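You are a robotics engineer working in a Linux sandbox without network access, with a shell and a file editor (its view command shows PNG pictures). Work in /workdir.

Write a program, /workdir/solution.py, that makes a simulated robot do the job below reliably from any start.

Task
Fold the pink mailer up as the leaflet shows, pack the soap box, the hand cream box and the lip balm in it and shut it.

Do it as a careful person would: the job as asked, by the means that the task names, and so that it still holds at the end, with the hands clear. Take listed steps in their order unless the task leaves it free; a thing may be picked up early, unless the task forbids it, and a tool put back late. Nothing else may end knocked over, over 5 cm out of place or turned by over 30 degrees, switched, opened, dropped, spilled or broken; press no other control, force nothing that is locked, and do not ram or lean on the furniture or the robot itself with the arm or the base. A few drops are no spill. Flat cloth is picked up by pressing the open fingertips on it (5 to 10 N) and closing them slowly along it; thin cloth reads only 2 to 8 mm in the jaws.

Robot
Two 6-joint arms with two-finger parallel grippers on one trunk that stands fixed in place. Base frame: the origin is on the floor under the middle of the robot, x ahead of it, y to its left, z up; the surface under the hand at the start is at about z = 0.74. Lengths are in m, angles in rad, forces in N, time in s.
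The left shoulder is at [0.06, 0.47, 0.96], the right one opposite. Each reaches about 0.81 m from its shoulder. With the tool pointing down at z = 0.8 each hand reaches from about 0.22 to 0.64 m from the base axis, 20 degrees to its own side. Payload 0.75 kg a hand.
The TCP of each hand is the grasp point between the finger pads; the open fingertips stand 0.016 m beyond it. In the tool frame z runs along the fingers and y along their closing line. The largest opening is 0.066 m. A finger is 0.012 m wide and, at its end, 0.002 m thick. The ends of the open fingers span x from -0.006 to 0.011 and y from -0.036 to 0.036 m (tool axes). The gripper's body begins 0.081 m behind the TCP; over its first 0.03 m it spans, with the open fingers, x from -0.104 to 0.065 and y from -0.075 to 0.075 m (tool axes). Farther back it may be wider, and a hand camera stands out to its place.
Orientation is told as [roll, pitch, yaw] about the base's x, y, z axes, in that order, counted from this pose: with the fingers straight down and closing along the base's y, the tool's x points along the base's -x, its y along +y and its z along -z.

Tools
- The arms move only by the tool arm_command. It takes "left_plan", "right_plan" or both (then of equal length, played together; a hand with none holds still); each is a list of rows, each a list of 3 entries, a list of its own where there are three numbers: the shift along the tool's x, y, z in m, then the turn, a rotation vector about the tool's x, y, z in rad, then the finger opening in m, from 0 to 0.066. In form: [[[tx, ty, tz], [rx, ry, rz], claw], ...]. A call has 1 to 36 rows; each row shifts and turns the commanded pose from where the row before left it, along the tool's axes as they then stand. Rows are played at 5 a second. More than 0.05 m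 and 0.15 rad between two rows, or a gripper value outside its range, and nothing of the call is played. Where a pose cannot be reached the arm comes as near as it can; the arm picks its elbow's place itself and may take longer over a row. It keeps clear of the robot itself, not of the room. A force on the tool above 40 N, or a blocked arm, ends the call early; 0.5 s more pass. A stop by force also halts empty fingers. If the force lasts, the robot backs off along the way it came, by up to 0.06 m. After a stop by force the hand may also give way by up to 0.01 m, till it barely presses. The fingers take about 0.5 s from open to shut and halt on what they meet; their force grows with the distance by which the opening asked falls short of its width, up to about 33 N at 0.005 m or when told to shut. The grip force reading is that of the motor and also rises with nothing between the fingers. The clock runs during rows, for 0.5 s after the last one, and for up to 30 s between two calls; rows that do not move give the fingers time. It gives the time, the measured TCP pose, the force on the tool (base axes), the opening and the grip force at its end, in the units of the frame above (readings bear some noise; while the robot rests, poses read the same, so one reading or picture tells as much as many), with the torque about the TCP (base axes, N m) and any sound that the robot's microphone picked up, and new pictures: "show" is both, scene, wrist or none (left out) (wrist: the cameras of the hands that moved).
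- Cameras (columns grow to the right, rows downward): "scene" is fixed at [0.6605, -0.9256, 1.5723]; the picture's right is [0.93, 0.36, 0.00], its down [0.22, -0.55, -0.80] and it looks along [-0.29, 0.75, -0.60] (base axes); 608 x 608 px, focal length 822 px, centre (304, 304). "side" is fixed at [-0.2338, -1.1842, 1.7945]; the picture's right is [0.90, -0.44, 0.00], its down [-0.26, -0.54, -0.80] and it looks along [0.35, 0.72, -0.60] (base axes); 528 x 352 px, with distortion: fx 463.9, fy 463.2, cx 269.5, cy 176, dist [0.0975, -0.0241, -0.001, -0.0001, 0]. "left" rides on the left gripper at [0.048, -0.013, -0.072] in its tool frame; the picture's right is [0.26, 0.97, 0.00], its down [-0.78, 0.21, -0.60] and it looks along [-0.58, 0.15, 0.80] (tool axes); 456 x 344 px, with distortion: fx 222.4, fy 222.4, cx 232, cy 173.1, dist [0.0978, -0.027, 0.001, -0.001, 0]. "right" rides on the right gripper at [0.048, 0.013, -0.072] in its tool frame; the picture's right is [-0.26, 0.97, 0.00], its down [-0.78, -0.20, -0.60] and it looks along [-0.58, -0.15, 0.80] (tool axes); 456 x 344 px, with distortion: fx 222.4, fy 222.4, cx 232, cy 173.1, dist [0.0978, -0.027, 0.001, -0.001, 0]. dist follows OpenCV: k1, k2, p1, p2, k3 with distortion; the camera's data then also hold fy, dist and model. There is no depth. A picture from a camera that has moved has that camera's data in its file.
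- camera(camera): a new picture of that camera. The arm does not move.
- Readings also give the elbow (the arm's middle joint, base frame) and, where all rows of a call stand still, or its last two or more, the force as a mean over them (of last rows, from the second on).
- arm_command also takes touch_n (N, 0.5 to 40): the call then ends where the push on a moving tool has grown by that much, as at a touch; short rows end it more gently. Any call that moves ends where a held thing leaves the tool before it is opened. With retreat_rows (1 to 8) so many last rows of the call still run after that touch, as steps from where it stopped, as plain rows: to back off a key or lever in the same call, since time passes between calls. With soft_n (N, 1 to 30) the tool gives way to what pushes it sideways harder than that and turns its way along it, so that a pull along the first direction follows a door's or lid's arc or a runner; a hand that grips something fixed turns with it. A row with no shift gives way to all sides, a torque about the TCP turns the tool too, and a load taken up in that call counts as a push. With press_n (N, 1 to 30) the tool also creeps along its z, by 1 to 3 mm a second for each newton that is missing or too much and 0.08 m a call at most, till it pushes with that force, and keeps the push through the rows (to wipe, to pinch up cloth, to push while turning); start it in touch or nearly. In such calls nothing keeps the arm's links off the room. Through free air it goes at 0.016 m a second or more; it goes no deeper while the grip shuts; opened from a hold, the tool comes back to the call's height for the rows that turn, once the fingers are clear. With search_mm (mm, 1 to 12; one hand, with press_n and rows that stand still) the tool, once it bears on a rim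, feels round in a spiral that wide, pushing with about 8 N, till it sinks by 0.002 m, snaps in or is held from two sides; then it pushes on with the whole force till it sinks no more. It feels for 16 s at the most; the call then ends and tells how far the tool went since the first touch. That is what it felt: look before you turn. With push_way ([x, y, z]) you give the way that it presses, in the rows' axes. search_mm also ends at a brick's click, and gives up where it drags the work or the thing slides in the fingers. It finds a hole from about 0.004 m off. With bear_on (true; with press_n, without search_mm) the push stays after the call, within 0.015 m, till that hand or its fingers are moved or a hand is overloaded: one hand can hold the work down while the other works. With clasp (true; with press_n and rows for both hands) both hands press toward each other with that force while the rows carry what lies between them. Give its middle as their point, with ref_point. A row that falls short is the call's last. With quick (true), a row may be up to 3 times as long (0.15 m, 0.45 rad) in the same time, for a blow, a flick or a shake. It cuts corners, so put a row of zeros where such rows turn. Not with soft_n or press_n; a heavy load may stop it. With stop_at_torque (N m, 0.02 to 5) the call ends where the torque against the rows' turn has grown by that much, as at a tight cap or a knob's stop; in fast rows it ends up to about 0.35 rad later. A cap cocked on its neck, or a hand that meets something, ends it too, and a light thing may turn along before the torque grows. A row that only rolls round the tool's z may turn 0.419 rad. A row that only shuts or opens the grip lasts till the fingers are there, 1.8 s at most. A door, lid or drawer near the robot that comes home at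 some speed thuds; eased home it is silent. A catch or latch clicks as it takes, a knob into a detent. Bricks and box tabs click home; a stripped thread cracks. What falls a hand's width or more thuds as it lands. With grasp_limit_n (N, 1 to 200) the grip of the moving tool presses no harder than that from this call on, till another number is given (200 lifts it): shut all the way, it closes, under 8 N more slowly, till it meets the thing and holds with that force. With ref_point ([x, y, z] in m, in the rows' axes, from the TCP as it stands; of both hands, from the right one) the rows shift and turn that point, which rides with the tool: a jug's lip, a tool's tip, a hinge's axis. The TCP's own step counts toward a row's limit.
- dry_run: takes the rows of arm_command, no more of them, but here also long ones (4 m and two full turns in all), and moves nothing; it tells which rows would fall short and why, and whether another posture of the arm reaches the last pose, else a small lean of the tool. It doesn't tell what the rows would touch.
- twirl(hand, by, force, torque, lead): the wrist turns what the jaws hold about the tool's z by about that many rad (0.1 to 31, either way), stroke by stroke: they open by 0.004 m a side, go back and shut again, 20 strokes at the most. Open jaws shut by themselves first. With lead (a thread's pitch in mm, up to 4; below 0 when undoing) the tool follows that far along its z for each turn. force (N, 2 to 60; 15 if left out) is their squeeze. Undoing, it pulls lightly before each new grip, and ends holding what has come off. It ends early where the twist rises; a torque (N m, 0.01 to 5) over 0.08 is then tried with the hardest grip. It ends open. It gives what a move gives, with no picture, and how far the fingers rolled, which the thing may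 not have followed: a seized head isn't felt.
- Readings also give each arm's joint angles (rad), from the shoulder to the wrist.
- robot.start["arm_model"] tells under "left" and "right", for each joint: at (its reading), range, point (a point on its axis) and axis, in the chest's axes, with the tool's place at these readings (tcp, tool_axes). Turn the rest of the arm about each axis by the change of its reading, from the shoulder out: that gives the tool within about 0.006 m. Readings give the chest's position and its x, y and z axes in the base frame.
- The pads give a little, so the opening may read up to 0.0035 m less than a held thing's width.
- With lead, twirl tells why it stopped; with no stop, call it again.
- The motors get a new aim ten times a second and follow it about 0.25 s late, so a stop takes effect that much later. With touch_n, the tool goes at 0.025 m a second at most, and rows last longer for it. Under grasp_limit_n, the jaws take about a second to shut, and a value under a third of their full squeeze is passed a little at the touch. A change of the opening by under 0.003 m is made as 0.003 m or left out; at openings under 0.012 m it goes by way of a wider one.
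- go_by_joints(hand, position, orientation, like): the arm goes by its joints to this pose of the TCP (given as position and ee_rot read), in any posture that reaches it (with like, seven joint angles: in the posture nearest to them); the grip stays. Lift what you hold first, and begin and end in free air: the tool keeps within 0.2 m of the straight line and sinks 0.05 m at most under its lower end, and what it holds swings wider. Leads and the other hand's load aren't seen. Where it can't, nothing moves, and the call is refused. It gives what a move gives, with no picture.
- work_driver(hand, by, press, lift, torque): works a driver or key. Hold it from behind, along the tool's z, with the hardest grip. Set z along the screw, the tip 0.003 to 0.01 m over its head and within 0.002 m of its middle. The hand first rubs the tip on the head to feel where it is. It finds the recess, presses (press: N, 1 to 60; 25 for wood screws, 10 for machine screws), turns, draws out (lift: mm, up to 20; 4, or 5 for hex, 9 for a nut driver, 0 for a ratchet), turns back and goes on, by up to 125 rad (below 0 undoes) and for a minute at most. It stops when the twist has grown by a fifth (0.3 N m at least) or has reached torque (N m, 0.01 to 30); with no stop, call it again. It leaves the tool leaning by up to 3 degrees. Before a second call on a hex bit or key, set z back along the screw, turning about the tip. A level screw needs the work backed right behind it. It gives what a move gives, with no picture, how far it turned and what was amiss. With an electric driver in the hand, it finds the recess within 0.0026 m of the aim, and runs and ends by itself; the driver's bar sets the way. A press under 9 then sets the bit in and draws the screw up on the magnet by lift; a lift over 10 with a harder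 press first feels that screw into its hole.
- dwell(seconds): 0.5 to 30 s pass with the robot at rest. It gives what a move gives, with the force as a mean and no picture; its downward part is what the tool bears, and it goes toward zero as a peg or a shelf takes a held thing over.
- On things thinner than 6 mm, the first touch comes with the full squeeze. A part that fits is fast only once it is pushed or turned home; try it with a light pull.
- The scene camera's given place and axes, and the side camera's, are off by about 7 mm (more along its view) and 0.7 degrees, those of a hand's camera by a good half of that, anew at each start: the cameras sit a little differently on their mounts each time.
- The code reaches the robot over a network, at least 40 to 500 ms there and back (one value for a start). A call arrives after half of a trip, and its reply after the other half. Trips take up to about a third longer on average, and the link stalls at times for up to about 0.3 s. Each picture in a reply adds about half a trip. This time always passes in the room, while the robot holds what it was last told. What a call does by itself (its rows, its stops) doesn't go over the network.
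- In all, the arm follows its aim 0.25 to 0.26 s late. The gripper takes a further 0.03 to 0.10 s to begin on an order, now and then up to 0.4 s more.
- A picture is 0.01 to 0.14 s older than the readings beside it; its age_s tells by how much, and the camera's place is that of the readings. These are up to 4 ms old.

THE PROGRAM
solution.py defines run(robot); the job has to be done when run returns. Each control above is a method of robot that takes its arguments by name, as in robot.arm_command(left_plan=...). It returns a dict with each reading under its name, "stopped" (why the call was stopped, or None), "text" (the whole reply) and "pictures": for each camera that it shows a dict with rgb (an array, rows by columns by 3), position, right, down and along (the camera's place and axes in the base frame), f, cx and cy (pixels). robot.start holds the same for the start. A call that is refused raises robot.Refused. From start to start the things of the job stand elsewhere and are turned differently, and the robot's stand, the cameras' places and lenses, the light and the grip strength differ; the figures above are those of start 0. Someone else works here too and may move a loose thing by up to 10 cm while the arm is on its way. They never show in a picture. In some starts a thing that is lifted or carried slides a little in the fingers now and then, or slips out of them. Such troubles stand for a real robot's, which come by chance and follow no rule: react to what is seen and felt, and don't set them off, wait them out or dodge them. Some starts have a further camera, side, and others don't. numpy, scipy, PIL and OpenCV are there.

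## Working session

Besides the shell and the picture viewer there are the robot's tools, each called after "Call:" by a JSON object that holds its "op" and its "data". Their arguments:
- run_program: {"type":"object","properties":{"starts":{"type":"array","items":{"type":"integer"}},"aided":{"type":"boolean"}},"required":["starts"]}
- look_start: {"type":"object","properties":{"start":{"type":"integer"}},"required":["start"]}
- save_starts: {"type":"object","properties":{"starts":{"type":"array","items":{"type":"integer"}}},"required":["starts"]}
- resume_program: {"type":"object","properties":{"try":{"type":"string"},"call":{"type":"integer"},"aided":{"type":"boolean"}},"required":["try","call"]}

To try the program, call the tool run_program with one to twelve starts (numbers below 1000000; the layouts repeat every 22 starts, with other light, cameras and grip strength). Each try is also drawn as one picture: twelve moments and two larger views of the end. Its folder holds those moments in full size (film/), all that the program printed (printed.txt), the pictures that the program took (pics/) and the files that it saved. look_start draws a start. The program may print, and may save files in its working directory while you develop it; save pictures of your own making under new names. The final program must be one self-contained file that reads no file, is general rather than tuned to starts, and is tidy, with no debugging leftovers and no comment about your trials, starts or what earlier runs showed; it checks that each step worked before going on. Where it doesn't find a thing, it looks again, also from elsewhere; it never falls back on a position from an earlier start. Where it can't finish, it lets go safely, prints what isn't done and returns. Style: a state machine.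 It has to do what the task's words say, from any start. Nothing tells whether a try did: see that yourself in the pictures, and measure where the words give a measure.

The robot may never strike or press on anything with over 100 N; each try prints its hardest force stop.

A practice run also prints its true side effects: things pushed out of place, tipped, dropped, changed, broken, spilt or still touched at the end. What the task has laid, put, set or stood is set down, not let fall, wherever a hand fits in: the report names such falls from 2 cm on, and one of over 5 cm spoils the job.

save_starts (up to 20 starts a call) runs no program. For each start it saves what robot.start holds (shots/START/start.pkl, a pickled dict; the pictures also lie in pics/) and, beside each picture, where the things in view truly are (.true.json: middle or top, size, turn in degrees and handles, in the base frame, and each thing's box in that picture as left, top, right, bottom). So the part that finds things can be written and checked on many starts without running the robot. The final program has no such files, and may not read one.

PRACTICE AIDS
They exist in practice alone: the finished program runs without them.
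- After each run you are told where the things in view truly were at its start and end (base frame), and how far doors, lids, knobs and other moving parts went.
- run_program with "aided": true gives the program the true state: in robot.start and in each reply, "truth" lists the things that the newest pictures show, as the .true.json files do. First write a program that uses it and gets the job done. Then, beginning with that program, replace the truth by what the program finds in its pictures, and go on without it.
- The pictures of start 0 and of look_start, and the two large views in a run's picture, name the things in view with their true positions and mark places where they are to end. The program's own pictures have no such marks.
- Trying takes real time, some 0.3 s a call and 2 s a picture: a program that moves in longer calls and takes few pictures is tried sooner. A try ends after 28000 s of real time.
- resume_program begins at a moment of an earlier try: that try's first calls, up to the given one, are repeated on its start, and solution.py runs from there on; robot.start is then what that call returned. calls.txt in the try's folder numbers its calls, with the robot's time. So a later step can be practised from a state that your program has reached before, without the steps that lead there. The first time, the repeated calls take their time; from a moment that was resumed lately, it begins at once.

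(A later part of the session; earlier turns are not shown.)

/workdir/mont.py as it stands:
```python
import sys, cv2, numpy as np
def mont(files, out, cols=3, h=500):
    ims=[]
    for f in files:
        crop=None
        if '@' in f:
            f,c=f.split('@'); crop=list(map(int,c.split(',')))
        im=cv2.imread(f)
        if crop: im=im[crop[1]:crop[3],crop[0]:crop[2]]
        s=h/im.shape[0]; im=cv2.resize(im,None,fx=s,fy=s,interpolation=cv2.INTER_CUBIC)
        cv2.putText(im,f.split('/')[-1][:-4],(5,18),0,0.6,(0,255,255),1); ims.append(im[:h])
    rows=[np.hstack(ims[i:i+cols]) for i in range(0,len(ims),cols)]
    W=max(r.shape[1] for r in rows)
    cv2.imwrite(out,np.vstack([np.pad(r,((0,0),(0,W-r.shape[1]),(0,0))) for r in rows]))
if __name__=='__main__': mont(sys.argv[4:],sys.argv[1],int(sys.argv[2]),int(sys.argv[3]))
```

```bash
cd /workdir && sed -n 251,480p src/g_fold.py
```

```text
    def leave_base(self, arm):
        free = arm.aim.relaxed()
        self.hands.go(arm, free, *[self.beside(free, u, v * arm.side, w) for u, v, w in ((-4, 15, 25), (-8, 32, 55), (-14, 64, 90))], step=0.015)

    def lift_flap(self, arm):
        holder = self.hands.other(arm)
        self.hold_base(holder)
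        self.look_from(arm, 0.006)
        self.lift_edge(arm, 0, 228.5 * arm.side, 130, 45)
        self.let_go(arm, 40)
        self.leave_base(holder)

    def on_flap(self, arm, outer, roll, force):
        """The inner fingertip against the side flap, as that is raised and then bent over by the angle roll."""
        s, hand, stage = arm.side, arm.hand, outer + roll
        folds = {f'{hand} outer': outer, f'{hand} top': 0.82 * roll, f'{hand} inner': 0.18 * roll}
        wrist = (np.interp(stage, (20, 100, 165), (0.12, -0.1, -0.84)), s * np.interp(stage, (20, 70, 110, 165), (0.5, 0.42, 0.3, 0.03)), 1)
        twist = np.radians(np.interp(stage, (30, 90), (35, 0)))
        aim = self.against(f'{hand} inner', folds, (np.interp(stage, (100, 150), (8, 41)), s * (229 if roll < 15 else 196)), wrist,
                           (s * np.sin(twist), -np.cos(twist), 0), 0.048 if roll > 50 else 0, s, force, np.interp(roll, (0, 90), (2, 0)))
        if roll >= 15:
            return aim
        depth = np.interp(outer, (30, 80), (0.014, 0.038))
        bulk = (0.38 * depth - 0.001) * np.cos(twist) + (0.47 * depth + 0.005) * np.sin(twist)
        return aim.shifted(aim.axes @ vec(bulk * np.sin(twist), -s * bulk * np.cos(twist), depth))

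    def astride(self, arm, outside, height, gap, inward=0, down=0, outer=90, tilt=0):
        """The fingers to both sides of a side wall, told by the outer fingertip."""
        s = arm.side
        place = vec(43 - 30 * tilt, HALF_WIDTH, 0) + rx(outer - 90) @ vec(0, outside - HALF_WIDTH, height)
        return self.at(place * (1, s, 1), (-0.84 - 0.4 * tilt, s * tilt, 1), (0, -1, s * tilt), gap, -s, (0, -s * inward, -down))

    def raise_flap(self, arm):
        """Stands a side wall up and bends its inner half over, so that a downward push keeps it there."""
        outer, top, inner = (self.mailer.folds[f'{arm.hand} {part}'] for part in WALL)
        roll = top + inner if top + inner > 30 else 0
        if roll > 80:
            way_in = [self.astride(arm, 112, height, 0.058, 0, 0, outer, 0.7) for height in (125, 65)]
            sweep = [self.astride(arm, 111, 48, 0.058, 0, 0, outer, 0.7)]
            sweep += [self.astride(arm, 101, 47, 0.052, 2, 0, angle, 0.7) for angle in np.linspace(outer, 87, 4)]
            sweep += [self.astride(arm, 104, 50, 0.046, 0, 6)]
        else:
            outside = self.beside(self.on_flap(arm, outer, roll, 0), 0, 12 * arm.side, -3)
            way_in = [self.beside(outside, 0, 0, 90), outside]
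            sweep = [self.on_flap(arm, angle, roll, 2) for angle in np.linspace(outer, 90, 7)]
            sweep += [self.on_flap(arm, 89, angle, 5) for angle in np.linspace(roll, 75, 6)[1:]]
        self.hands.travel(arm, *way_in)
        self.hands.settle(arm)
        self.hands.go(arm, *sweep, step=0.008)
        self.note_folds({f'{arm.hand} {part}': angle for part, angle in zip(WALL, (85, 60, 35))})
        wlog(self, 'raised', arm)

    def right_back_wall(self, arm):
        """Holds the back wall by an ear, just short of upright: leaning either way, it would be in the way of the side wall's top."""
        s, name, start = arm.side, f'{arm.hand} back ear', self.mailer.folds['back']

        def aim(angle, gap, push=(0, 0, 0)):
            return self.on(name, {'back': angle, name: 86}, (93, 130 * s, 0), (1, 0.72 * s, 0), (0, 0, -s), gap, 0, push)

        def seen_angle():
            views = self.eyes.from_room() + [self.eyes.from_hand(arm) for arm in self.arms]
            mailer, fit = self.eyes.track(views, self.mailer, 0.004, {'back': (84, 96)})
            seen(self, mailer, fit, views)
            log('   back', mailer.folds['back'], self.robot.all.get('pink mailer back wall', {}).get('now'), self.mailer.local(arm.where().point), arm.force)
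            return mailer.folds['back']

        self.hands.travel(arm, aim(start, 0.036).drawn_back(0.06))
        self.hands.settle(arm)
        self.hands.go(arm, aim(start, 0.036), step=0.012)
        self.pinch({arm: arm.aim})
        self.hands.go(arm, aim(min(start + 4, 90), 0, (-2, 0, -6)), aim(90, 0, (-2, 0, -10)), step=0.003)
        self.note_folds({'back': 90})
        held, hinge, upright = arm.where()._replace(gap=0, push=vec(0, 0, -3)), self.mailer.point(HALF_DEPTH, 0, 0), seen_angle()
        for angle in np.arange(4, 10.1, 1.5):
            rock = turn(self.mailer.axes[:, 1] * np.radians(angle))
            self.hands.go(arm, held._replace(point=hinge + rock @ (held.point - hinge), axes=rock @ held.axes))
            if upright - seen_angle() > 2.6:
                break

    def hold_wall(self, arm, u, wrist, force):
        """Presses on the top of a side wall that is locked."""
        aim = self.at((u, (92.5 + 4 * wrist[1]) * arm.side, 66), vec(1, arm.side, 1) * wrist, (0, 1, 0), 0)
        self.hands.travel(arm, self.beside(aim, 0, 35 * wrist[1] * arm.side, 25 + 30 * wrist[1]))
        self.land(arm, aim, force)

    def lock_wall(self, arm):
        """Rolls the inner wall down, shuts the wall between the fingers, and presses its tabs home with the gripper's rail."""
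        clicks = self.hands.clicks
        self.hands.go(arm, self.astride(arm, 113, 56, 0.046, -1, 6), self.astride(arm, 103, 54, 0.036, 2, 7),
                      self.astride(arm, 100, 48, 0.03, 4.5, 7), step=0.003)
        wlog(self, 'rolled', arm)
        self.hands.go(arm, self.astride(arm, 100, 28, 0.03, 4, 4), self.astride(arm, 100, 21, 0.03, 3, 2), step=0.005)
        self.insist(arm, (0, 0, 1))
        wlog(self, 'low', arm)
        high = self.astride(arm, 100, 21, 0.01).told_by(0)._replace(gap=0)
        self.hands.go(arm, high, rest=5, grasp_limit_n=200)
        wlog(self, 'shut', arm)
        for gap in 0, 0.013, 0, 0.016, 0:
            self.hands.go(arm, self.beside(high, 0, 0, -8)._replace(gap=gap, push=vec(0, 0, -8)), step=0.003, rest=2, grasp_limit_n=7)
            for force in 15, 22:
                self.bear(arm, force)
            wlog(self, f'pressed {gap}', arm)
            if self.hands.clicks > clicks:
                self.hands.go(arm, arm.aim._replace(gap=0.018))
                self.hands.wait(10)
                wlog(self, 'seated', arm)
                return True
            self.hands.go(arm, arm.aim._replace(push=vec(0, 0, -8)), arm.aim._replace(gap=0, push=vec(0, 0, -4)), rest=3, grasp_limit_n=200)
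            self.hands.go(arm, high, step=0.004)
        return self.hands.clicks > clicks

    def fold_wall(self, arm):
        holder, hand = self.hands.other(arm), arm.hand
        outer = self.mailer.folds[f'{hand} outer']
        self.hold_base(holder)
        self.look_from(arm, 0.006, {f'{hand} outer': (outer - 12, outer + 12)})
        self.raise_flap(arm)
        self.leave_base(holder)
        if holder in self.locked:
            self.hold_wall(holder, 0, (-0.55, 0.15, 1), 15)
        else:
            self.right_back_wall(holder)
        if self.lock_wall(arm):
            self.locked.add(arm)
            self.note_folds({f'{hand} {name}': 90 for name in WALL + ('front ear', 'back ear')} | {'front': 88, 'back': 91})
        if holder not in self.locked:
            self.withdraw(holder, 0.03, 0.07)
        self.withdraw(arm, 0.02, 0.1)
        if holder in self.locked:
            self.withdraw(holder, 0, 0.07)

    def fold_wings(self):
        """Takes both wings from above, folds them in and lowers the lid till they stand between the side walls."""
        def aim(arm, lid, wing, gap=0, inward=0, down=0, slant=0.2):
            s, name = arm.side, f'{arm.hand} wing'
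            return self.on(name, {'lid': lid, name: wing}, (189, 113.5 * s, 0), (1, 0.27 * s, np.interp(wing, (40, 95), (0, -slant))),
                           (0, 0, -s), gap, 0, (0, -s * inward, -down))

        def leave(arm):
            self.withdraw(arm, 0.024, 0.025)
            self.hands.go(arm, self.beside(arm.aim, -35, 0, 28), self.beside(arm.aim, -35, 50 * arm.side, 42), step=0.01, touch_n=15)
            self.hands.go(arm, self.beside(arm.aim, 0, 50 * arm.side, 15))

        self.centre_box()
        folds = self.mailer.folds
        around = {arm: aim(arm, folds['lid'], folds[f'{arm.hand} wing'], 0.038) for arm in self.arms}
        for arm in self.arms:
            self.move_clear(arm, around[arm].drawn_back(0.06), (0.2, 0.28))
        self.hands.play({arm: [around[arm]] for arm in self.arms}, step=0.015)
        for arm in self.arms:
            self.hands.settle(arm)
        self.pinch(around)
        steps = ((-5, 25, 0, 0, 2), (-5, 50, 0, 2, 3), (0, 75, 0, 4, 4), (3, 102, 0, 6, 5), (15, 102, 0, 6, 5), (25, 100, 0, 6, 4),
                 (35, 96, 0, 4, 4), (45, 92, 0, 1, 4), (58, 92, 0, 0, 4))
        self.hands.play({arm: [aim(arm, *step) for step in steps] for arm in self.arms}, step=0.006)
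        st(self, 'wings', *self.arms)
        truth(self, ('scene', 'left', 'right'))
        self.hands.wait(20)
        self.note_folds({'lid': 56, 'left wing': 90, 'right wing': 90})
        self.hands.go(self.left, aim(self.left, 57, 90, 0, 0, 4, 0), step=0.006)
        self.hands.go(self.left, self.left.where()._replace(gap=0, push=vec(0, 0, -4)))
        leave(self.right)
        truth(self)
        self.look_from(self.right, 0.006)
        self.hold_wall(self.right, -10, (-0.2, 0.75, 1), 15)
        leave(self.left)
        self.withdraw(self.right, 0, 0.08)
        self.note_folds({'lid': 35, 'left wing': 88, 'right wing': 88})

    def crease_tuck(self):
        arm, lid, tuck = self.left, self.mailer.folds['lid'], self.mailer.folds['tuck']

        def aim(lid, tuck, force=0, gap=0):
            push = ry(-90 - lid - tuck) @ vec(-force, 0, 0.3 * force)
            return self.on('tuck', {'lid': lid, 'tuck': tuck}, (272, 42, 0), (0.1, 1, 0), (0, 0, 1), gap, 0, push)

        self.hands.travel(arm, aim(lid, tuck, gap=0.045).drawn_back(0.07))
        self.hands.go(arm, aim(lid, tuck, gap=0.04), step=0.015)
        self.pinch({arm: arm.aim})
        self.hands.go(arm, aim(min(lid, 45), max(tuck, 20), 2), aim(45, 40, 4), aim(45, 60, 4), aim(45, 82, 4), step=0.006)
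        st(self, 'tuck', arm)
        self.hands.wait(10)
        self.hands.go(arm, aim(45, 65), aim(45, 48), step=0.008)
        self.withdraw(arm, 0.03, 0.07)
        self.note_folds({'lid': 43, 'tuck': 45})

    def on_lid(self, panel, lid, tuck, force=0, down=0, off=0):
        """The left hand as a fork: its near finger on the tuck, or its far one on the lid."""
        u, gap, finger = (262, 0.045, 1) if panel == 'tuck' else (182, OPEN, -1)
        aim = self.against(panel, {'lid': lid, 'tuck': tuck}, (u, 25), (-0.27, 0.1, 1), (-1, 0, 0), gap, finger, force, off)
        return aim._replace(push=aim.push - (0, 0, down))

    def tuck_in(self):
        """One finger bends the tuck in behind the front wall, while the other pushes the lid down."""
        arm, on_tuck = self.left, partial(self.on_lid, 'tuck')
        self.look_from(arm, 0.005, {'lid': (25, 70), 'tuck': (20, 80)})
        lid, tuck = self.mailer.folds['lid'], self.mailer.folds['tuck']
        self.hands.travel(arm, on_tuck(lid, tuck, off=50), on_tuck(lid, tuck, off=8))
        self.hands.settle(arm)
        self.hands.go(arm, on_tuck(48, 60, 1), on_tuck(50, 80, 2), on_tuck(54, 100, 2), on_tuck(56, 116, 2), step=0.004)
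        self.hands.go(arm, on_tuck(60, 117, 2, 4), on_tuck(66, 113, 2, 8), step=0.004)
        self.insist(arm, (0, 0, 1))
        st(self, 'tuck in', arm)
        truth(self, ('scene', 'left'))

    def shut_lid(self):
        (arm, holder), on_lid = self.arms, partial(self.on_lid, 'lid')
        self.hold_wall(holder, -10, (-0.2, 0.75, 1), 22)
        self.look_from(arm, 0.005, {'lid': (25, 90)})
        if self.mailer.folds['lid'] > 62 and self.mailer.folds['tuck'] > 82:
            self.hands.travel(arm, on_lid(self.mailer.folds['lid'], 90, off=40))
        else:
            self.crease_tuck()
            self.tuck_in()
        self.hands.go(arm, on_lid(76, 90, 7), on_lid(83, 90, 8), on_lid(90, 90, 10), step=0.004)
        self.insist(arm, (0, 0, 1))
        self.bear(arm, 15)
        st(self, 'lid', arm)
        self.hands.wait(20)
        self.let_go(arm, 80)
        self.let_go(holder, 80)
        self.note_folds({'lid': 90, 'tuck': 89})
```

```bash
cd /workdir && cat src/h_pack.py src/i_job.py harness.py solution.py
```

```text
# ---------------------------------------------------------------- packing

# Where each item comes down in the box and where it is slid to (u, v); the cream pushes the soap aside to make room.
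PLACES = {'soap box': [(4, -36)], 'hand cream box': [(1, 12), (3, -5)], 'lip balm': [(2, 44)]}


def leaning(pitch):
    """The tool's axes with its camera toward +x, its fingers closing along y and its wrist pitched back by so many degrees."""
    return tool_axes(ry(-pitch) @ (0, 0, 1), (0, -1, 0))


class Packing(Folding):
    """Finds the three items, clears them out of the way of the folding, and lays them in the box."""

    def __init__(self, robot):
        super().__init__(robot)
        self.packed = set()
        self.loaded = None      # the arm that holds an item

    def scan(self):
        """Looks over the table to both sides of the mailer, each time from a little elsewhere."""
        views, (dx, dy) = [], ((0, 0), (0.04, -0.07), (-0.03, 0.05), (0.07, 0))[self.attempt % 4]
        for ahead, x, y in (0.42, -0.55, 0), (0.52, -0.25, -0.5), (0.34, 0.05, -0.5), (0.42, 0.05, 0.5):
            aims = {}
            for arm, lean in product(self.arms, (0.2, 0.6, 1)):
                aim = self.viewpoint(arm, vec(ahead + dx, (0.33 + dy) * arm.side, TABLE), (x * lean, y * lean * arm.side, 1), 0.37)
                if arm not in aims or aim.clearance(rim_points(self.mailer)) > 0.05:
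                    aims[arm] = aim
            self.hands.travel_both(aims)
            views += [self.eyes.from_hand(arm) for arm in self.arms]
        self.hands.travel_both({arm: self.parked(arm) for arm in self.arms})
        views += self.eyes.from_room()
        found = {name: search_item(views, name, self.mailer) for name in SHAPES if name not in self.packed}
        self.items = {name: item for name, item in found.items() if item}
        self.clutter = find_clutter(views, self.items.values())
        seen_items(self, views)

    def hand_for(self, item):
        return self.left if item.centre[1] > self.mailer.y else self.right

    def can_reach(self, arm, aim):
        return arm.reaches(aim) and arm.reaches(aim.shifted(vec(0, 0, 0.085)))

    def grasp_of(self, item, packing):
        """The best way to take the item from above, or None; for packing, only a way that also fits into the box."""
        arm, obstacles, ways = self.hand_for(item), self.obstacles(item.name), []
        headings = range(0, 360, 20) if item.round else (0, 180, 10, -10, 170, 190)
        for heading, pitch, roll, offset in product(headings, (15, 23, 7, 31, -3, -15, -27), (0, 6, -6, 13, -13), (0, 0.015, -0.015)):
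            if not (packing and (pitch < -5 or abs(roll) > 6) or offset and (packing or item.round)):
                skew = 0 if item.round else abs((heading + 90) % 180 - 90)
                ways.append((abs(pitch - 15) / 10 + abs(roll) / 5 + skew / 9 + abs(offset) / 0.012, heading, pitch, roll, offset))
        gap = min(item.width + 0.022, OPEN)
        for margin, (_, heading, pitch, roll, offset) in product((0.02, 0.01), sorted(ways)):
            point = item.centre * (1, 1, 0) + item.axes[:, 0] * offset + (0, 0, TABLE + 0.0045 + gap / 2 * np.radians(abs(roll)))
            aim = Aim(point, rz(item.yaw + heading) @ rx(roll) @ leaning(pitch), gap)
            if aim.clearance(obstacles) > margin and self.can_reach(arm, aim):
                return aim
        return None

    def pick(self, name, grasp):
        """Takes an item; gives how it lies in the hand: its centre and axes in the frame of the hand's aim."""
        item = self.items[name]
        arm = self.hand_for(item)
        self.move_clear(arm, grasp.shifted(vec(0, 0, 0.06)), (0.1, 0.17, 0.25), name)
        del self.items[name]
        found = fit_item(self.eyes.from_hand(arm), item, [0.01, 0.01, 0.002, 0.01, 0.01, 0.15])
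        if found is None:
            raise Mishap(f'the {name} is not where it was')
        twist = rz(found.yaw - item.yaw)
        grasp = grasp._replace(point=vec(*(found.centre + twist @ (grasp.point - item.centre))[:2], grasp.point[2]), axes=twist @ grasp.axes)
        item = Item.lying(name, *found.centre[:2], found.yaw)
        self.hands.travel(arm, grasp.shifted(vec(0, 0, 0.022)), step=0.02)
        self.hands.settle(arm)
        self.hands.go(arm, grasp, step=0.01)
        self.hands.go(arm, grasp._replace(gap=0), grasp_limit_n=8)
        st(self, f'gripped {name}', arm)
        if not 0.012 < arm.gap < item.width + 0.008:
            raise Mishap(f'the fingers missed the {name}')
        self.loaded, hand = arm, arm.where()
        self.carry(arm.aim.shifted(vec(0, 0, 0.03)), step=0.01)
        return item._replace(centre=(item.centre - hand.point) @ hand.axes * (1, 0, 1), axes=hand.axes.T @ item.axes)

    def carry(self, *aims, step):
        self.hands.go(self.loaded, *aims, step=step, holding=True)
        if self.loaded.gap < 0.01:
            raise Mishap('an item slipped out of the fingers')

    def look_at_load(self, held):
        """Measures anew how an item lies in the hand."""
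        view, hand = self.eyes.from_hand(self.loaded), self.loaded.where()
        found = fit_item(view, held._replace(centre=hand.point + hand.axes @ held.centre, axes=hand.axes @ held.axes),
                         [0.005, 0.005 if held.round else 0.002, 0.002, 0.03, 0.1, 0.08])
        return held._replace(centre=(found.centre - hand.point) @ hand.axes, axes=hand.axes.T @ found.axes) if found else held

    def set_down(self, height):
        """Lowers the load till the fingertips are at that height, and lets go."""
        arm = self.loaded
        self.carry(arm.aim._replace(point=vec(*arm.aim.point[:2], height), push=vec(0, 0, -2)), step=0.006)
        st(self, 'set down', arm)
        self.loaded = None
        self.withdraw(arm, arm.gap + 0.009, 0.1)

    def room_from_folding(self, item):
        """How far (m) an item lies from where the blank and the hand at its wing will pass."""
        start = self.mailer
        way = vec(self.flat_place() - start.x, WORK_Y - start.y, -start.yaw)
        places = [start.moved(*way * share) for share in (0.3, 0.6, 1)] + [Mailer(x, WORK_Y, 0) for x in (0.33, WORK_X, WORK_X + 0.015)]
        wing = [(x, WORK_Y + v, 0) for x in np.arange(0.4, 0.6, 0.01) for v in (0.16, 0.18)]
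        points = np.vstack([wing] + [points_of(place) for place in places for points_of in (rim_points, face_points)])
        return KDTree(points[:, :2]).query(rim_points(item)[:, :2])[0].min()

    def in_the_way(self):
        return [name for name, item in self.items.items() if self.room_from_folding(item) < 0.035 or not self.grasp_of(item, True)]

    def free_spot(self, item, grasp):
        """The item, lying at a place that is clear and from which it can be packed, and the hand's aim there."""
        arm, obstacles = self.hand_for(item), self.obstacles(item.name)
        others, spots = KDTree(obstacles[:, :2]), []
        for x, y in product(np.arange(0.27, 0.6, 0.02), np.arange(0.22, 0.44, 0.02) * arm.side):
            for turned in (0,) if item.round else (0, 30, -30, 60, -60, 90, -90):
                spot = Item.lying(item.name, x, y, item.yaw + turned)
                room = others.query(rim_points(spot)[::4, :2])[0].min()
                if room > 0.025:
                    spots.append((np.linalg.norm(spot.centre - item.centre) + abs(turned) / 1500 - 4 * min(room, 0.07), x, y, turned))
        for _, x, y, turned in sorted(spots):
            spot = Item.lying(item.name, x, y, item.yaw + turned)
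            aim = Aim(spot.centre + rz(turned) @ (grasp.point - item.centre), rz(turned) @ grasp.axes, grasp.gap)
            if (aim.clearance(obstacles) > 0.025 and self.room_from_folding(spot) > 0.05 and self.can_reach(arm, aim)
                    and self.grasp_of(spot, True)):
                return spot, aim._replace(gap=0)
        return None

    def move_aside(self, name):
        """Lays an item at a free spot; tells whether there was one, and a way to take it."""
        grasp = self.grasp_of(self.items[name], True) or self.grasp_of(self.items[name], False)
        plan = grasp and self.free_spot(self.items[name], grasp)
        if plan:
            (spot, aim), arm = plan, self.hand_for(self.items[name])
            log('   aside', name, spot.centre * 1000, spot.yaw)
            self.pick(name, grasp)
            self.move_clear(arm, aim.shifted(vec(0, 0, 0.03)), (0.04, 0.1, 0.17), step=0.02, holding=True)
            self.set_down(aim.point[2] - 0.001)
            self.items[name] = spot
            self.move_clear(arm, self.parked(arm), (0.1, 0.25))
        return bool(plan)

    def pack(self, name):
        self.centre_box()
        if name not in self.items:
            self.scan()
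        if name not in self.items:
            raise Mishap(f'the {name} is not in sight')
        arm, grasp = self.hand_for(self.items[name]), self.grasp_of(self.items[name], True)
        if grasp is None:
            self.move_aside(name)
            raise Mishap(f'the {name} cannot be packed as it lay')
        held, (first, *_), (*_, last) = self.pick(name, grasp), PLACES[name], PLACES[name]
        self.move_clear(arm, Aim(self.mailer.point(0, first[1], 95), self.mailer.axes @ leaning(15), 0), (0.095, 0.17, 0.25),
                        step=0.025, holding=True)
        held = self.look_at_load(held)
        self.look([arm], 0.004)
        skew = 0 if held.round else (held._replace(axes=leaning(15) @ held.axes).yaw + 90) % 180 - 90
        axes = self.mailer.axes @ rz(-skew) @ leaning(15)

        def aim(u, v, rise):
            return Aim(self.mailer.point(u, v, CARD + rise + SHAPES[name].half[2] * 1000) - axes @ held.centre, axes, 0)

        for rise in 70, 25:
            self.carry(aim(*first, rise), step=0.012)
            self.hands.settle(arm)
        if first != last:
            self.carry(aim(*first, 4), aim(*last, 4), step=0.006)
            self.insist(arm, (1, 1, 0))
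        self.set_down(aim(*last, -1).point[2])
# ---------------------------------------------------------------- the job, as a state machine

TRIES = 5
WINGS_IN = {'lid': 24, 'left wing': 72, 'right wing': 72}


class State(NamedTuple):
    act: Callable       # does the step
    check: Callable     # looks, and tells whether the step is done
    then: str           # the next state if it is
    otherwise: str = '' # and if it is not: this one again, unless another is named


class Job(Packing):
    def __init__(self, robot):
        super().__init__(robot)
        self.state, self.tries = 'find the mailer', Counter()

    def states(self):
        left, right = self.arms
        lid = {'lid': (-20, 10), 'left wing': (0, 30)}

        def stand(folds, least):
            return partial(self.folds_stand, folds, least)

        def ears(arm):
            names = [f'{arm.hand} {wall} ear' for wall in ('front', 'back')]
            return stand({'front': (65, 95), 'back': (60, 90)} | dict.fromkeys(names, (-18, 102)), dict.fromkeys(names, 62))

        def flap(arm):
            return stand({f'{arm.hand} outer': (0, 45)}, {f'{arm.hand} outer': 9})

        return {
            'find the mailer': State(self.survey, lambda: self.mailer is not None, 'find the things to pack'),
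            'find the things to pack': State(self.scan, lambda: len(self.items) == len(SHAPES), 'make room'),
            'make room': State(self.make_room, self.room_made, 'lay the blank straight', 'find the things to pack'),
            'lay the blank straight': State(self.lay_straight, lambda: abs(self.mailer.yaw) < 6, "lift the lid's wing"),
            "lift the lid's wing": State(self.lift_wing_if_flat, stand({'left wing': (0, 50)}, {'left wing': 12}), 'raise the back wall'),
            'raise the back wall': State(self.raise_back, stand({'back': (0, 70), 'lid': (-10, 10), 'left wing': (0, 40)}, {'back': 30}),
                                         'fold the back wall', "lift the lid's wing"),
            'fold the back wall': State(self.fold_back, stand({'back': (20, 92)} | lid, {'back': 64}), 'fold the front wall'),
            'fold the front wall': State(self.fold_front, stand({'front': (0, 96), 'back': (62, 90), 'left front ear': (-25, 5),
                                                                 'right front ear': (-25, 5)} | lid, {'front': 72}), 'fold the left ears'),
            'fold the left ears': State(partial(self.fold_ears, left), ears(left), 'fold the right ears'),
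            'fold the right ears': State(partial(self.fold_ears, right), ears(right), 'lift the right side'),
            'lift the right side': State(partial(self.lift_flap, right), flap(right), 'lift the left side'),
            'lift the left side': State(partial(self.lift_flap, left), flap(left), 'lock the left wall'),
            'lock the left wall': State(partial(self.fold_wall, left), partial(self.wall_stands, left), 'lock the right wall'),
            'lock the right wall': State(partial(self.fold_wall, right), partial(self.wall_stands, right), 'pack the soap box'),
            'pack the soap box': State(partial(self.pack, 'soap box'), partial(self.is_packed, 'soap box'), 'pack the hand cream box'),
            'pack the hand cream box': State(partial(self.pack, 'hand cream box'), partial(self.is_packed, 'hand cream box'), 'pack the lip balm'),
            'pack the lip balm': State(partial(self.pack, 'lip balm'), partial(self.is_packed, 'lip balm'), "fold the lid's wings in"),
            "fold the lid's wings in": State(self.fold_wings_if_out, self.wings_are_in, 'shut the lid'),
            'shut the lid': State(self.shut_lid, stand({'lid': (20, 92), 'tuck': (-6, 108)}, {'lid': 86, 'tuck': 80}), 'done',
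                                  "fold the lid's wings in"),
        }

    def folds_stand(self, folds, least, from_front=False):
        self.look_around(folds, from_front=from_front)
        return all(self.mailer.folds[name] >= angle for name, angle in least.items())

    def make_room(self):
        for name in sorted(self.in_the_way(), key=lambda name: self.room_from_folding(self.items[name])):
            self.move_aside(name)

    def room_made(self):
        return len(self.items) == len(SHAPES) and (self.attempt >= 2 or not self.in_the_way())

    def lay_straight(self):
        self.look_around()
        self.slide_to(self.flat_place())

    def lift_wing_if_flat(self):
        if self.mailer.folds['left wing'] < 12:
            self.slide_to(self.flat_place())
            self.lift_wing()

    def wall_stands(self, arm):
        names = [f'{arm.hand} {part}' for part in WALL]
        sprung = [(outer, top, inner) for outer in range(10, 81, 10) for top, inner in ((0, 0), (32, 12), (44, 62))]
        self.look_around({'back': (62, 92), 'lid': (-15, 5), names[0]: (80, 100)}, shapes=[dict(zip(names, folds)) for folds in sprung + [(90, 90, 90)]])
        if self.mailer.folds[names[0]] < 80:
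            self.locked.discard(arm)
        return arm in self.locked

    def is_packed(self, name):
        views = self.look_around({'lid': (-15, 5), 'left wing': (0, 20), 'right wing': (-5, 10)})
        if seen_in_box(views, name, self.mailer):
            self.packed.add(name)
        return name in self.packed

    def wings_are_in(self):
        return self.folds_stand({'lid': (-12, 84), 'left wing': (0, 90), 'right wing': (0, 90)}, WINGS_IN, from_front=True)

    def fold_wings_if_out(self):
        if any(self.mailer.folds[name] < angle for name, angle in WINGS_IN.items()):
            self.fold_wings()

    def back_off(self):
        """Sets down what is held, lets go of the card and draws both hands clear."""
        if self.loaded and self.loaded.gap > 0.01:
            with suppress(Mishap):
                self.hands.go(self.loaded, self.loaded.aim._replace(point=vec(*self.loaded.aim.point[:2], TABLE + 0.003)), step=0.01, touch_n=8)
        self.loaded = None
        for arm in sorted(self.arms, key=lambda arm: -arm.aim.push[2]):
            near = np.vstack([face_points(self.mailer), self.obstacles()]) if self.mailer else PLATFORM
            with suppress(Mishap):
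                if arm.where().clearance(near) < 0.03 or arm.where().point[2] < TABLE + 0.08:
                    self.withdraw(arm, arm.gap + 0.012 * (arm.gap > 0.0008), 0.09)
            with suppress(Mishap):
                if self.mailer:
                    self.move_clear(arm, self.parked(arm), (0.12, 0.25))

    def try_step(self, state):
        try:
            state.act()
        except (Mishap, self.robot.Refused) as trouble:
            print(f'{self.state}: {trouble}')
            log('MISHAP', trouble)
            self.back_off()
        try:
            return state.check()
        except (Mishap, self.robot.Refused) as trouble:
            print(f'{self.state}: {trouble}')
            log('MISHAP', trouble)
            self.back_off()
            return False

    def run(self):
        states = self.states()
        while self.state != 'done' and self.tries[self.state] < TRIES:
            save(self)
            state, self.attempt = states[self.state], self.tries[self.state]
            self.tries[self.state] += 1
            self.state = state.then if self.try_step(state) else state.otherwise or self.state
        self.back_off()
        if self.state != 'done':
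            print('Not done:', ', '.join(list(states)[list(states).index(self.state):]))


def run(robot):
    Job(robot).run()
"""dev only: counts calls, logs, checkpoints, truth"""
import sys,os,pickle,copy,time,numpy as np,cv2,glob
np.set_printoptions(precision=1,suppress=True,linewidth=220)
QUICK=[]
def log(*a):
    with open('log.txt','a') as f: print(*a,file=f)
class Spy:
    def __init__(s,robot,n=0): s.r=robot; s.n=n; s.start=robot.start; s.Refused=robot.Refused; s.last=robot.start; s.truth={}; s.all={}; s.known={}
    def __getstate__(s): return {'n':s.n}
    def __getattr__(s,k):
        if k.startswith('__') or k=='r': raise AttributeError(k)
        f=getattr(s.r,k)
        def g(**kw):
            r=f(**kw); s.n+=1; s.last=r
            if r.get('stopped'): log(f'  #{s.n} STOP',r['stopped'][:90],r.get('left_wrist_force'),r.get('right_wrist_force'))
            for l in r['text'].split('\n'):
                if any(w in l for w in ('short','sound','click','heard')): log(f'  #{s.n} !',l[:200])
            if r.get('pictures'): s.truth={t['name']:t for t in r.get('truth') or []}
            if k!='camera': s.all={}
            if r.get('pictures'): s.all.update(s.truth); s.known.update(s.truth)
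            return r
        return g
STOP=[]
def save(job,tag=None):
    log(f'== {job.robot.n} {job.state} ({job.tries[job.state]}) t={job.hands.reply["time_s"]:.0f}')
    pickle.dump(job,open(f'ck_{tag or job.robot.n}.pkl','wb'))
    if not tag and STOP and STOP[0](job): raise Halt
class Halt(Exception): pass
def main(robot,run=None,call=None,stop=None,first=None):
    import lib,traceback
    if stop: STOP[:]=[stop]
    j=load(robot,run,call) if run else lib.Job(Spy(robot))
    try:
        if first: first(j)
        j.run(); log('END',j.state)
    except Halt: log('HALT')
    except Exception: log(traceback.format_exc()[-700:])
    truth(j,('scene',),True)
def seen_items(job,views):
    T=job.robot.known
    log('  items',{n[:4]:(it.centre[:2]*1e3).round().tolist()+([((it.centre[:2]-T[n]['centre'][:2])*1e3).round().tolist()] if n in T else []) for n,it in job.items.items()},len(job.clutter))
    pickle.dump(views,open(f'scan_{job.robot.n:03d}.pkl','wb'))
def load(robot,run,tag):
    job=pickle.load(open(glob.glob(f'/workdir/runs/{run}*/ck_{tag}.pkl')[0],'rb')); job.robot.__init__(robot,job.robot.n); job.__dict__.setdefault('locked',set()); return job
def short(n): return n.replace('pink mailer ','').replace('left ','L.').replace('right ','R.').replace(' wall','').replace('wall ','')
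def truth(job,cams=('scene',),force=False):
    T={}
    if QUICK and not force: return
    for c in cams: job.robot.camera(camera=c); T.update(job.robot.truth)
    m=T.get('pink mailer')
    log(f'  #{job.robot.n} T:',m and (m['centre'],round(m['yaw']+90),m['tilt']),', '.join(f"{short(n)} {t['now']:.0f}" for n,t in T.items() if abs(t.get('now',0))>0.9))
    return T
def st(job,tag,*arms):
    for a in arms:
        w=a.where(a.aim.finger); log(f'#{job.robot.n} {tag}',a.hand[0],'tip',job.mailer.local(w.point),'lag',a.lag()@job.mailer.axes*1000,'F',a.force,'gap %.1f'%(a.gap*1000))

NAMES={'front':'front wall','back':'back wall','lid':'lid','tuck':'tuck flap'}
for h in('left','right'):
    for a,b in(('front ear','front ear'),('back ear','back ear'),('outer','outer wall'),('top','wall top'),('inner','inner wall'),('wing','lid wing')): NAMES[f'{h} {a}']=f'{h} {b}'
def seen(job,m,fit,views):
    import lib
    T=job.robot.all; t=T.get('pink mailer'); s=''
    if t: s='err %.0f %.0f %.0f|'%((m.x-t['centre'][0])*1000,(m.y-t['centre'][1])*1000,m.yaw-t['yaw']-90)
    for n,v in m.folds.items():
        t=T.get('pink mailer '+NAMES.get(n,'?'))
        if abs(v-job.mailer.folds[n])>.5 or t and abs(t['now']-v)>5: s+=f" {short(n)} {v:.0f}/"+(f"{t['now']:.0f}" if t else '?')
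    log(f'  #{job.robot.n} SEEN %.3f %.3f %.0f share %.2f n %d'%(m.x,m.y,m.yaw,fit.share,fit.agree),s)
    ims=[]
    for v in views:
        im=np.ascontiguousarray(v.rgb[:,:,::-1]); k=2 if v.arm else 1.5; im=cv2.resize(im,None,fx=k,fy=k)
        for plate,R,t in m.plates():
            o=plate.outline; d=(o[:,None]+(np.roll(o,-1,0)-o)[:,None]*np.linspace(0,1,6)[:,None]).reshape(-1,3)
            cv2.polylines(im,[np.round(((v.project(d@R.T+t)+.5)*k-.5)*8).astype(np.int32)],True,(0,255,0),1,cv2.LINE_AA,3)
        cv2.imwrite(f'seen_{job.robot.n:03d}_{v.name}.jpg',im)
    pickle.dump((views,m,dict(T)),open(f'views_{job.robot.n:03d}.pkl','wb'))
def wall(j,tag,arm):
    if QUICK: return st(j,tag,arm)
    j.robot.camera(camera=arm.hand); t=dict(j.robot.truth); j.robot.camera(camera='scene'); t.update(j.robot.truth); h=arm.hand
    if 'pink mailer back wall' not in t: j.robot.camera(camera=j.hands.other(arm).hand); t.update(j.robot.truth)
    a=[t.get('pink mailer '+n,{}).get('now',np.nan) for n in(h+' outer wall',h+' wall top',h+' inner wall','front wall','back wall')]
    log(j.robot.n,tag,np.array(a),'roll %.1f'%(a[1]+a[2]),'gap %.1f'%(arm.gap*1e3),'grip',j.hands.reply[h+'_grasp_force'],'F',arm.force,'tip',j.mailer.local(arm.where(arm.aim.finger).point))
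import sys; sys.path.insert(0,'/workdir')
from harness import *
def run(robot):
    main(robot,stop=lambda j: j.tries[j.state]>=3)
```

```bash
cd /workdir && cat lv.sh; ./lv.sh 079 16 655 800 200; ls runs/079_start16 | head -100 | tr '\n' ' '
```

```text
#!/bin/bash
# lv.sh run start from to [width]: log between two checkpoints' calls
awk -v a=$3 -v b=$4 '/^== /{on=($2>=a && $2<b)} on' /workdir/runs/$1_start$2/log.txt | grep -v "^   \(land\|fit\|peak\|mount\)" | sed 's/   */ /g; s/\[ /[/g' | cut -c1-${5:-170}
== 674 fold the lid's wings in (0) t=1180
#680 pinched l tip [64.7 112.6 133.1] lag [0.7 0.3 0. ] F [1.4 0.3 4.4] gap 1.9
#680 pinched r tip [68.2 -112.9 133.6] lag [1.5 -0.6 -1.6] F [2.1 0.9 0.7] gap 1.9
#681 wings l tip [-21.3 80.8 76.5] lag [1.5 5.6 -0.7] F [-1.2 -1.5 2.3] gap 3.8
#681 wings r tip [-21.3 -79. 78.1] lag [1.5 -7.3 -2.2] F [-2.3 0.9 6.3] gap 4.2
 #684 T: ([0.41, 0.026, 0.741], 1, 0) L.lid wing 90, R.lid wing 91, L.top 94, R.top 81, L.front ear 90, R.front ear 90, L.inner 86, R.inner 99, L.outer 90, R.outer 90, R.back ear 90, lid 60, front 89
 #692 T: ([0.409, 0.02, 0.741], 1, 0) L.lid wing 90, L.top 94, L.front ear 90, L.inner 86, L.outer 90, lid 60, front 90, back 91, R.lid wing 88, R.top 81
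 #696 SEEN 0.407 0.019 1 share 0.93 n 694 err -2 -1 -0| R.top 90/81 R.inner 90/99
 #713 SEEN 0.407 0.019 1 share 1.00 n 1097 err -2 -1 -0| lid 37/38 L.wing 90/87 R.top 90/81 R.inner 90/99 R.wing 89/88
== 713 shut the lid (0) t=1268
 #726 SEEN 0.409 0.019 1 share 0.95 n 862 err -1 -3 -0| lid 36/38 R.top 90/81 R.inner 90/99
#729 pinched l tip [-39. 40.6 186.7] lag [-2.2 1.4 -2.6] F [-1.6 1.3 0.9] gap 1.9
#730 tuck l tip [-48.7 43.1 116.6] lag [-11.5 -1.2 -5.3] F [-1.5 0.3 0.3] gap 2.2
 #738 SEEN 0.425 0.019 1 share 0.17 n 177 err -119 -11 -0| lid 30/31 tuck 79/1 R.top 90/81 R.inner 90/99
MISHAP the mailer is not seen where it was
 #748 SEEN 0.543 0.029 1 share 0.84 n 1168 err -1 -1 0| lid 28/31 tuck 6/1 R.top 90/81 R.inner 90/99
== 748 fold the lid's wings in (1) t=1341
 #754 SEEN 0.543 0.028 1 share 0.82 n 1186 err -1 -2 0| tuck 6/1 L.wing 88/85 R.top 90/81 R.inner 90/99 R.wing 88/86
== 754 shut the lid (1) t=1350
 #766 SEEN 0.543 0.027 1 share 0.82 n 738 err -0 -3 -0| tuck 6/1 R.top 90/81 R.inner 90/99
#769 pinched l tip [-27.1 38.6 194.4] lag [0.2 3.4 -0.6] F [-3.5 1.7 0.7] gap 1.9
#770 tuck l tip [-49.7 45.2 117.8] lag [-10.5 -3.3 -6.5] F [-3. 1.9 0.7] gap 2.2
 #778 SEEN 0.543 0.022 1 share 0.16 n 141 err -108 -10 0| lid 33/? tuck 73/23 R.top 90/81 R.inner 90/98
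MISHAP the mailer is not seen where it was
 #788 SEEN 0.627 0.036 -1 share 0.30 n 384 err -24 4 -2| lid 52/33 tuck 30/23 R.top 90/81 R.inner 90/98
MISHAP the mailer is not seen where it was
== 790 fold the lid's wings in (2) t=1435
 #796 SEEN 0.628 0.034 1 share 0.36 n 461 err -23 2 -0| lid 44/33 tuck 45/23 L.wing 90/86 R.top 90/81 R.inner 90/98 R.wing 12/86
MISHAP the mailer is not seen where it was
== 798 fold the lid's wings in (3) t=1452
HALT
 #799 T: None L.lid wing 86, tuck flap 23, L.top 94, R.lid wing 86, L.outer 90, lid 33, R.top 81, R.outer 90, R.inner 98, front 90
calls.txt ck_0.pkl ck_117.pkl ck_143.pkl ck_169.pkl ck_201.pkl ck_237.pkl ck_24.pkl ck_281.pkl ck_327.pkl ck_373.pkl ck_40.pkl ck_404.pkl ck_432.pkl ck_459.pkl ck_517.pkl ck_568.pkl ck_609.pkl ck_646.pkl ck_66.pkl ck_674.pkl ck_713.pkl ck_748.pkl ck_754.pkl ck_790.pkl ck_798.pkl film film.png log.txt pics printed.txt scan_040.pkl seen_072_left.jpg seen_072_right.jpg seen_072_scene.jpg seen_072_side.jpg seen_094_left.jpg seen_094_right.jpg seen_094_scene.jpg seen_094_side.jpg seen_117_left.jpg seen_117_right.jpg seen_117_scene.jpg seen_117_side.jpg seen_126_left.jpg seen_126_scene.jpg seen_126_side.jpg seen_143_left.jpg seen_143_right.jpg seen_143_scene.jpg seen_143_side.jpg seen_152_left.jpg seen_152_scene.jpg seen_152_side.jpg seen_169_left.jpg seen_169_right.jpg seen_169_scene.jpg seen_169_side.jpg seen_180_left.jpg seen_180_scene.jpg seen_180_side.jpg seen_201_left.jpg seen_201_right.jpg seen_201_scene.jpg seen_201_side.jpg seen_210_left.jpg seen_210_scene.jpg seen_210_side.jpg seen_237_left.jpg seen_237_right.jpg seen_237_scene.jpg seen_237_side.jpg seen_249_right.jpg seen_249_scene.jpg seen_249_side.jpg seen_281_left.jpg seen_281_right.jpg seen_281_scene.jpg seen_281_side.jpg seen_295_left.jpg seen_295_scene.jpg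 seen_295_side.jpg seen_327_left.jpg seen_327_right.jpg seen_327_scene.jpg seen_327_side.jpg seen_342_right.jpg seen_342_scene.jpg seen_342_side.jpg seen_373_left.jpg seen_373_right.jpg seen_373_scene.jpg seen_373_side.jpg seen_385_right.jpg seen_385_scene.jpg seen_385_side.jpg seen_404_left.jpg seen_404_right.jpg seen_404_scene.jpg seen_404_side.jpg 
```

```bash
cd /workdir && sed -n 714,742p runs/079_start16/calls.txt | cut -c1-200; ls runs/079_start16/pics | tail -60 | tr '\n' ' '; grep -n -A3 "713 shut" runs/079_start16/log.txt | cut -c1-150; ./lv.sh 079 2 681 800 200; python mont.py v/a.png 3 400 runs/079_start16/seen_726_{scene,side,left}.jpg runs/079_start16/seen_738_{scene,side,left}.jpg
```

```text
714 1273.3 s arm_command
715 1274.6 s arm_command
716 1275.4 s arm_command
717 1276.3 s arm_command
718 1277.1 s arm_command
719 1278.1 s arm_command
720 1279.3 s arm_command
721 1280.2 s arm_command
722 1281.6 s arm_command
723 1284.1 s arm_command
724 1284.3 s camera
725 1284.5 s camera
726 1284.7 s camera
727 1291.8 s arm_command
728 1294.0 s arm_command
729 1295.6 s arm_command
730 1300.1 s arm_command
731 1310.7 s dwell
732 1312.6 s arm_command
733 1314.2 s arm_command
734 1315.5 s arm_command
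735 1321.0 s arm_command
736 1321.1 s camera
737 1321.3 s camera
738 1321.6 s camera
739 1326.7 s arm_command
740 1328.8 s arm_command
741 1330.0 s arm_command
742 1333.5 s arm_command
752_right.json 752_right.png 763_scene.json 763_scene.png 764_side.json 764_side.png 765_left.json 765_left.png 775_scene.json 775_scene.png 776_side.json 776_side.png 777_left.json 777_left.png 784_scene.json 784_scene.png 785_side.json 785_side.png 786_left.json 786_left.png 787_right.json 787_right.png 790_scene.json 790_scene.png 791_side.json 791_side.png 792_left.json 792_left.png 793_right.json 793_right.png 803_scene.json 803_scene.png 804_side.json 804_side.png 805_left.json 805_left.png 815_scene.json 815_scene.png 816_side.json 816_side.png 817_left.json 817_left.png 824_scene.json 824_scene.png 825_side.json 825_side.png 826_left.json 826_left.png 827_right.json 827_right.png 832_scene.json 832_scene.png 833_side.json 833_side.png 834_left.json 834_left.png 835_right.json 835_right.png 838_scene.json 838_scene.png 202:== 713 shut the lid (0) t=1268
203-   land 3 [-1.3 -0.4 -3.4] [-1.2 -1.1  3.4]
204-  #726 SEEN 0.409 0.019 1 share 0.95 n 862 err -1 -3 -0| lid 36/38 R.top 90/81 R.inner 90/99
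205-#729 pinched l tip [-39.   40.6 186.7] lag [-2.2  1.4 -2.6] F [-1.6  1.3  0.9] gap 1.9
== 681 shut the lid (0) t=1171
 #692 SEEN 0.398 0.022 1 share 0.94 n 944 err 5 1 -1| R.top 90/80 R.inner 90/99
#695 pinched l tip [-36.5 42.4 187.1] lag [-0.2 -0.4 -1.2] F [-0.7 1.8 -0.2] gap 1.7
#696 tuck l tip [-53.9 42.4 119.9] lag [-2.7 -0.5 -4.8] F [-4.7 5.9 2.6] gap 1.7
 #704 SEEN 0.400 0.020 1 share 1.06 n 1167 err 5 0 0| lid 38/40 tuck 50/47 R.top 90/80 R.inner 90/99
#709 tuck in l tip [-51.9 23. 71.9] lag [5. 2.4 2.9] F [-0.9 -3.4 5.7] gap 45.6
 #711 T: ([0.395, 0.02, 0.741], 1, 0) R.top 80, R.lid wing 89, tuck flap 99, R.inner 99, R.outer 90, lid 76, R.front ear 90, front 90, L.lid wing 89, L.top 93, L.inner 87, L.front ear 90
#713 lid l tip [-5.2 30. 63.8] lag [-0.3 0.4 0. ] F [-1.9 3.1 21.5] gap 66.0
 #722 SEEN 0.400 0.021 1 share 0.94 n 1465 err 5 1 0| lid 92/92 tuck 90/88 R.top 90/81 R.inner 90/99
END done
 #725 T: None L.top 92, L.outer 90, L.lid wing 89, L.inner 87, R.top 81, R.outer 90, R.inner 99, R.lid wing 88, lid 92, front 89
```

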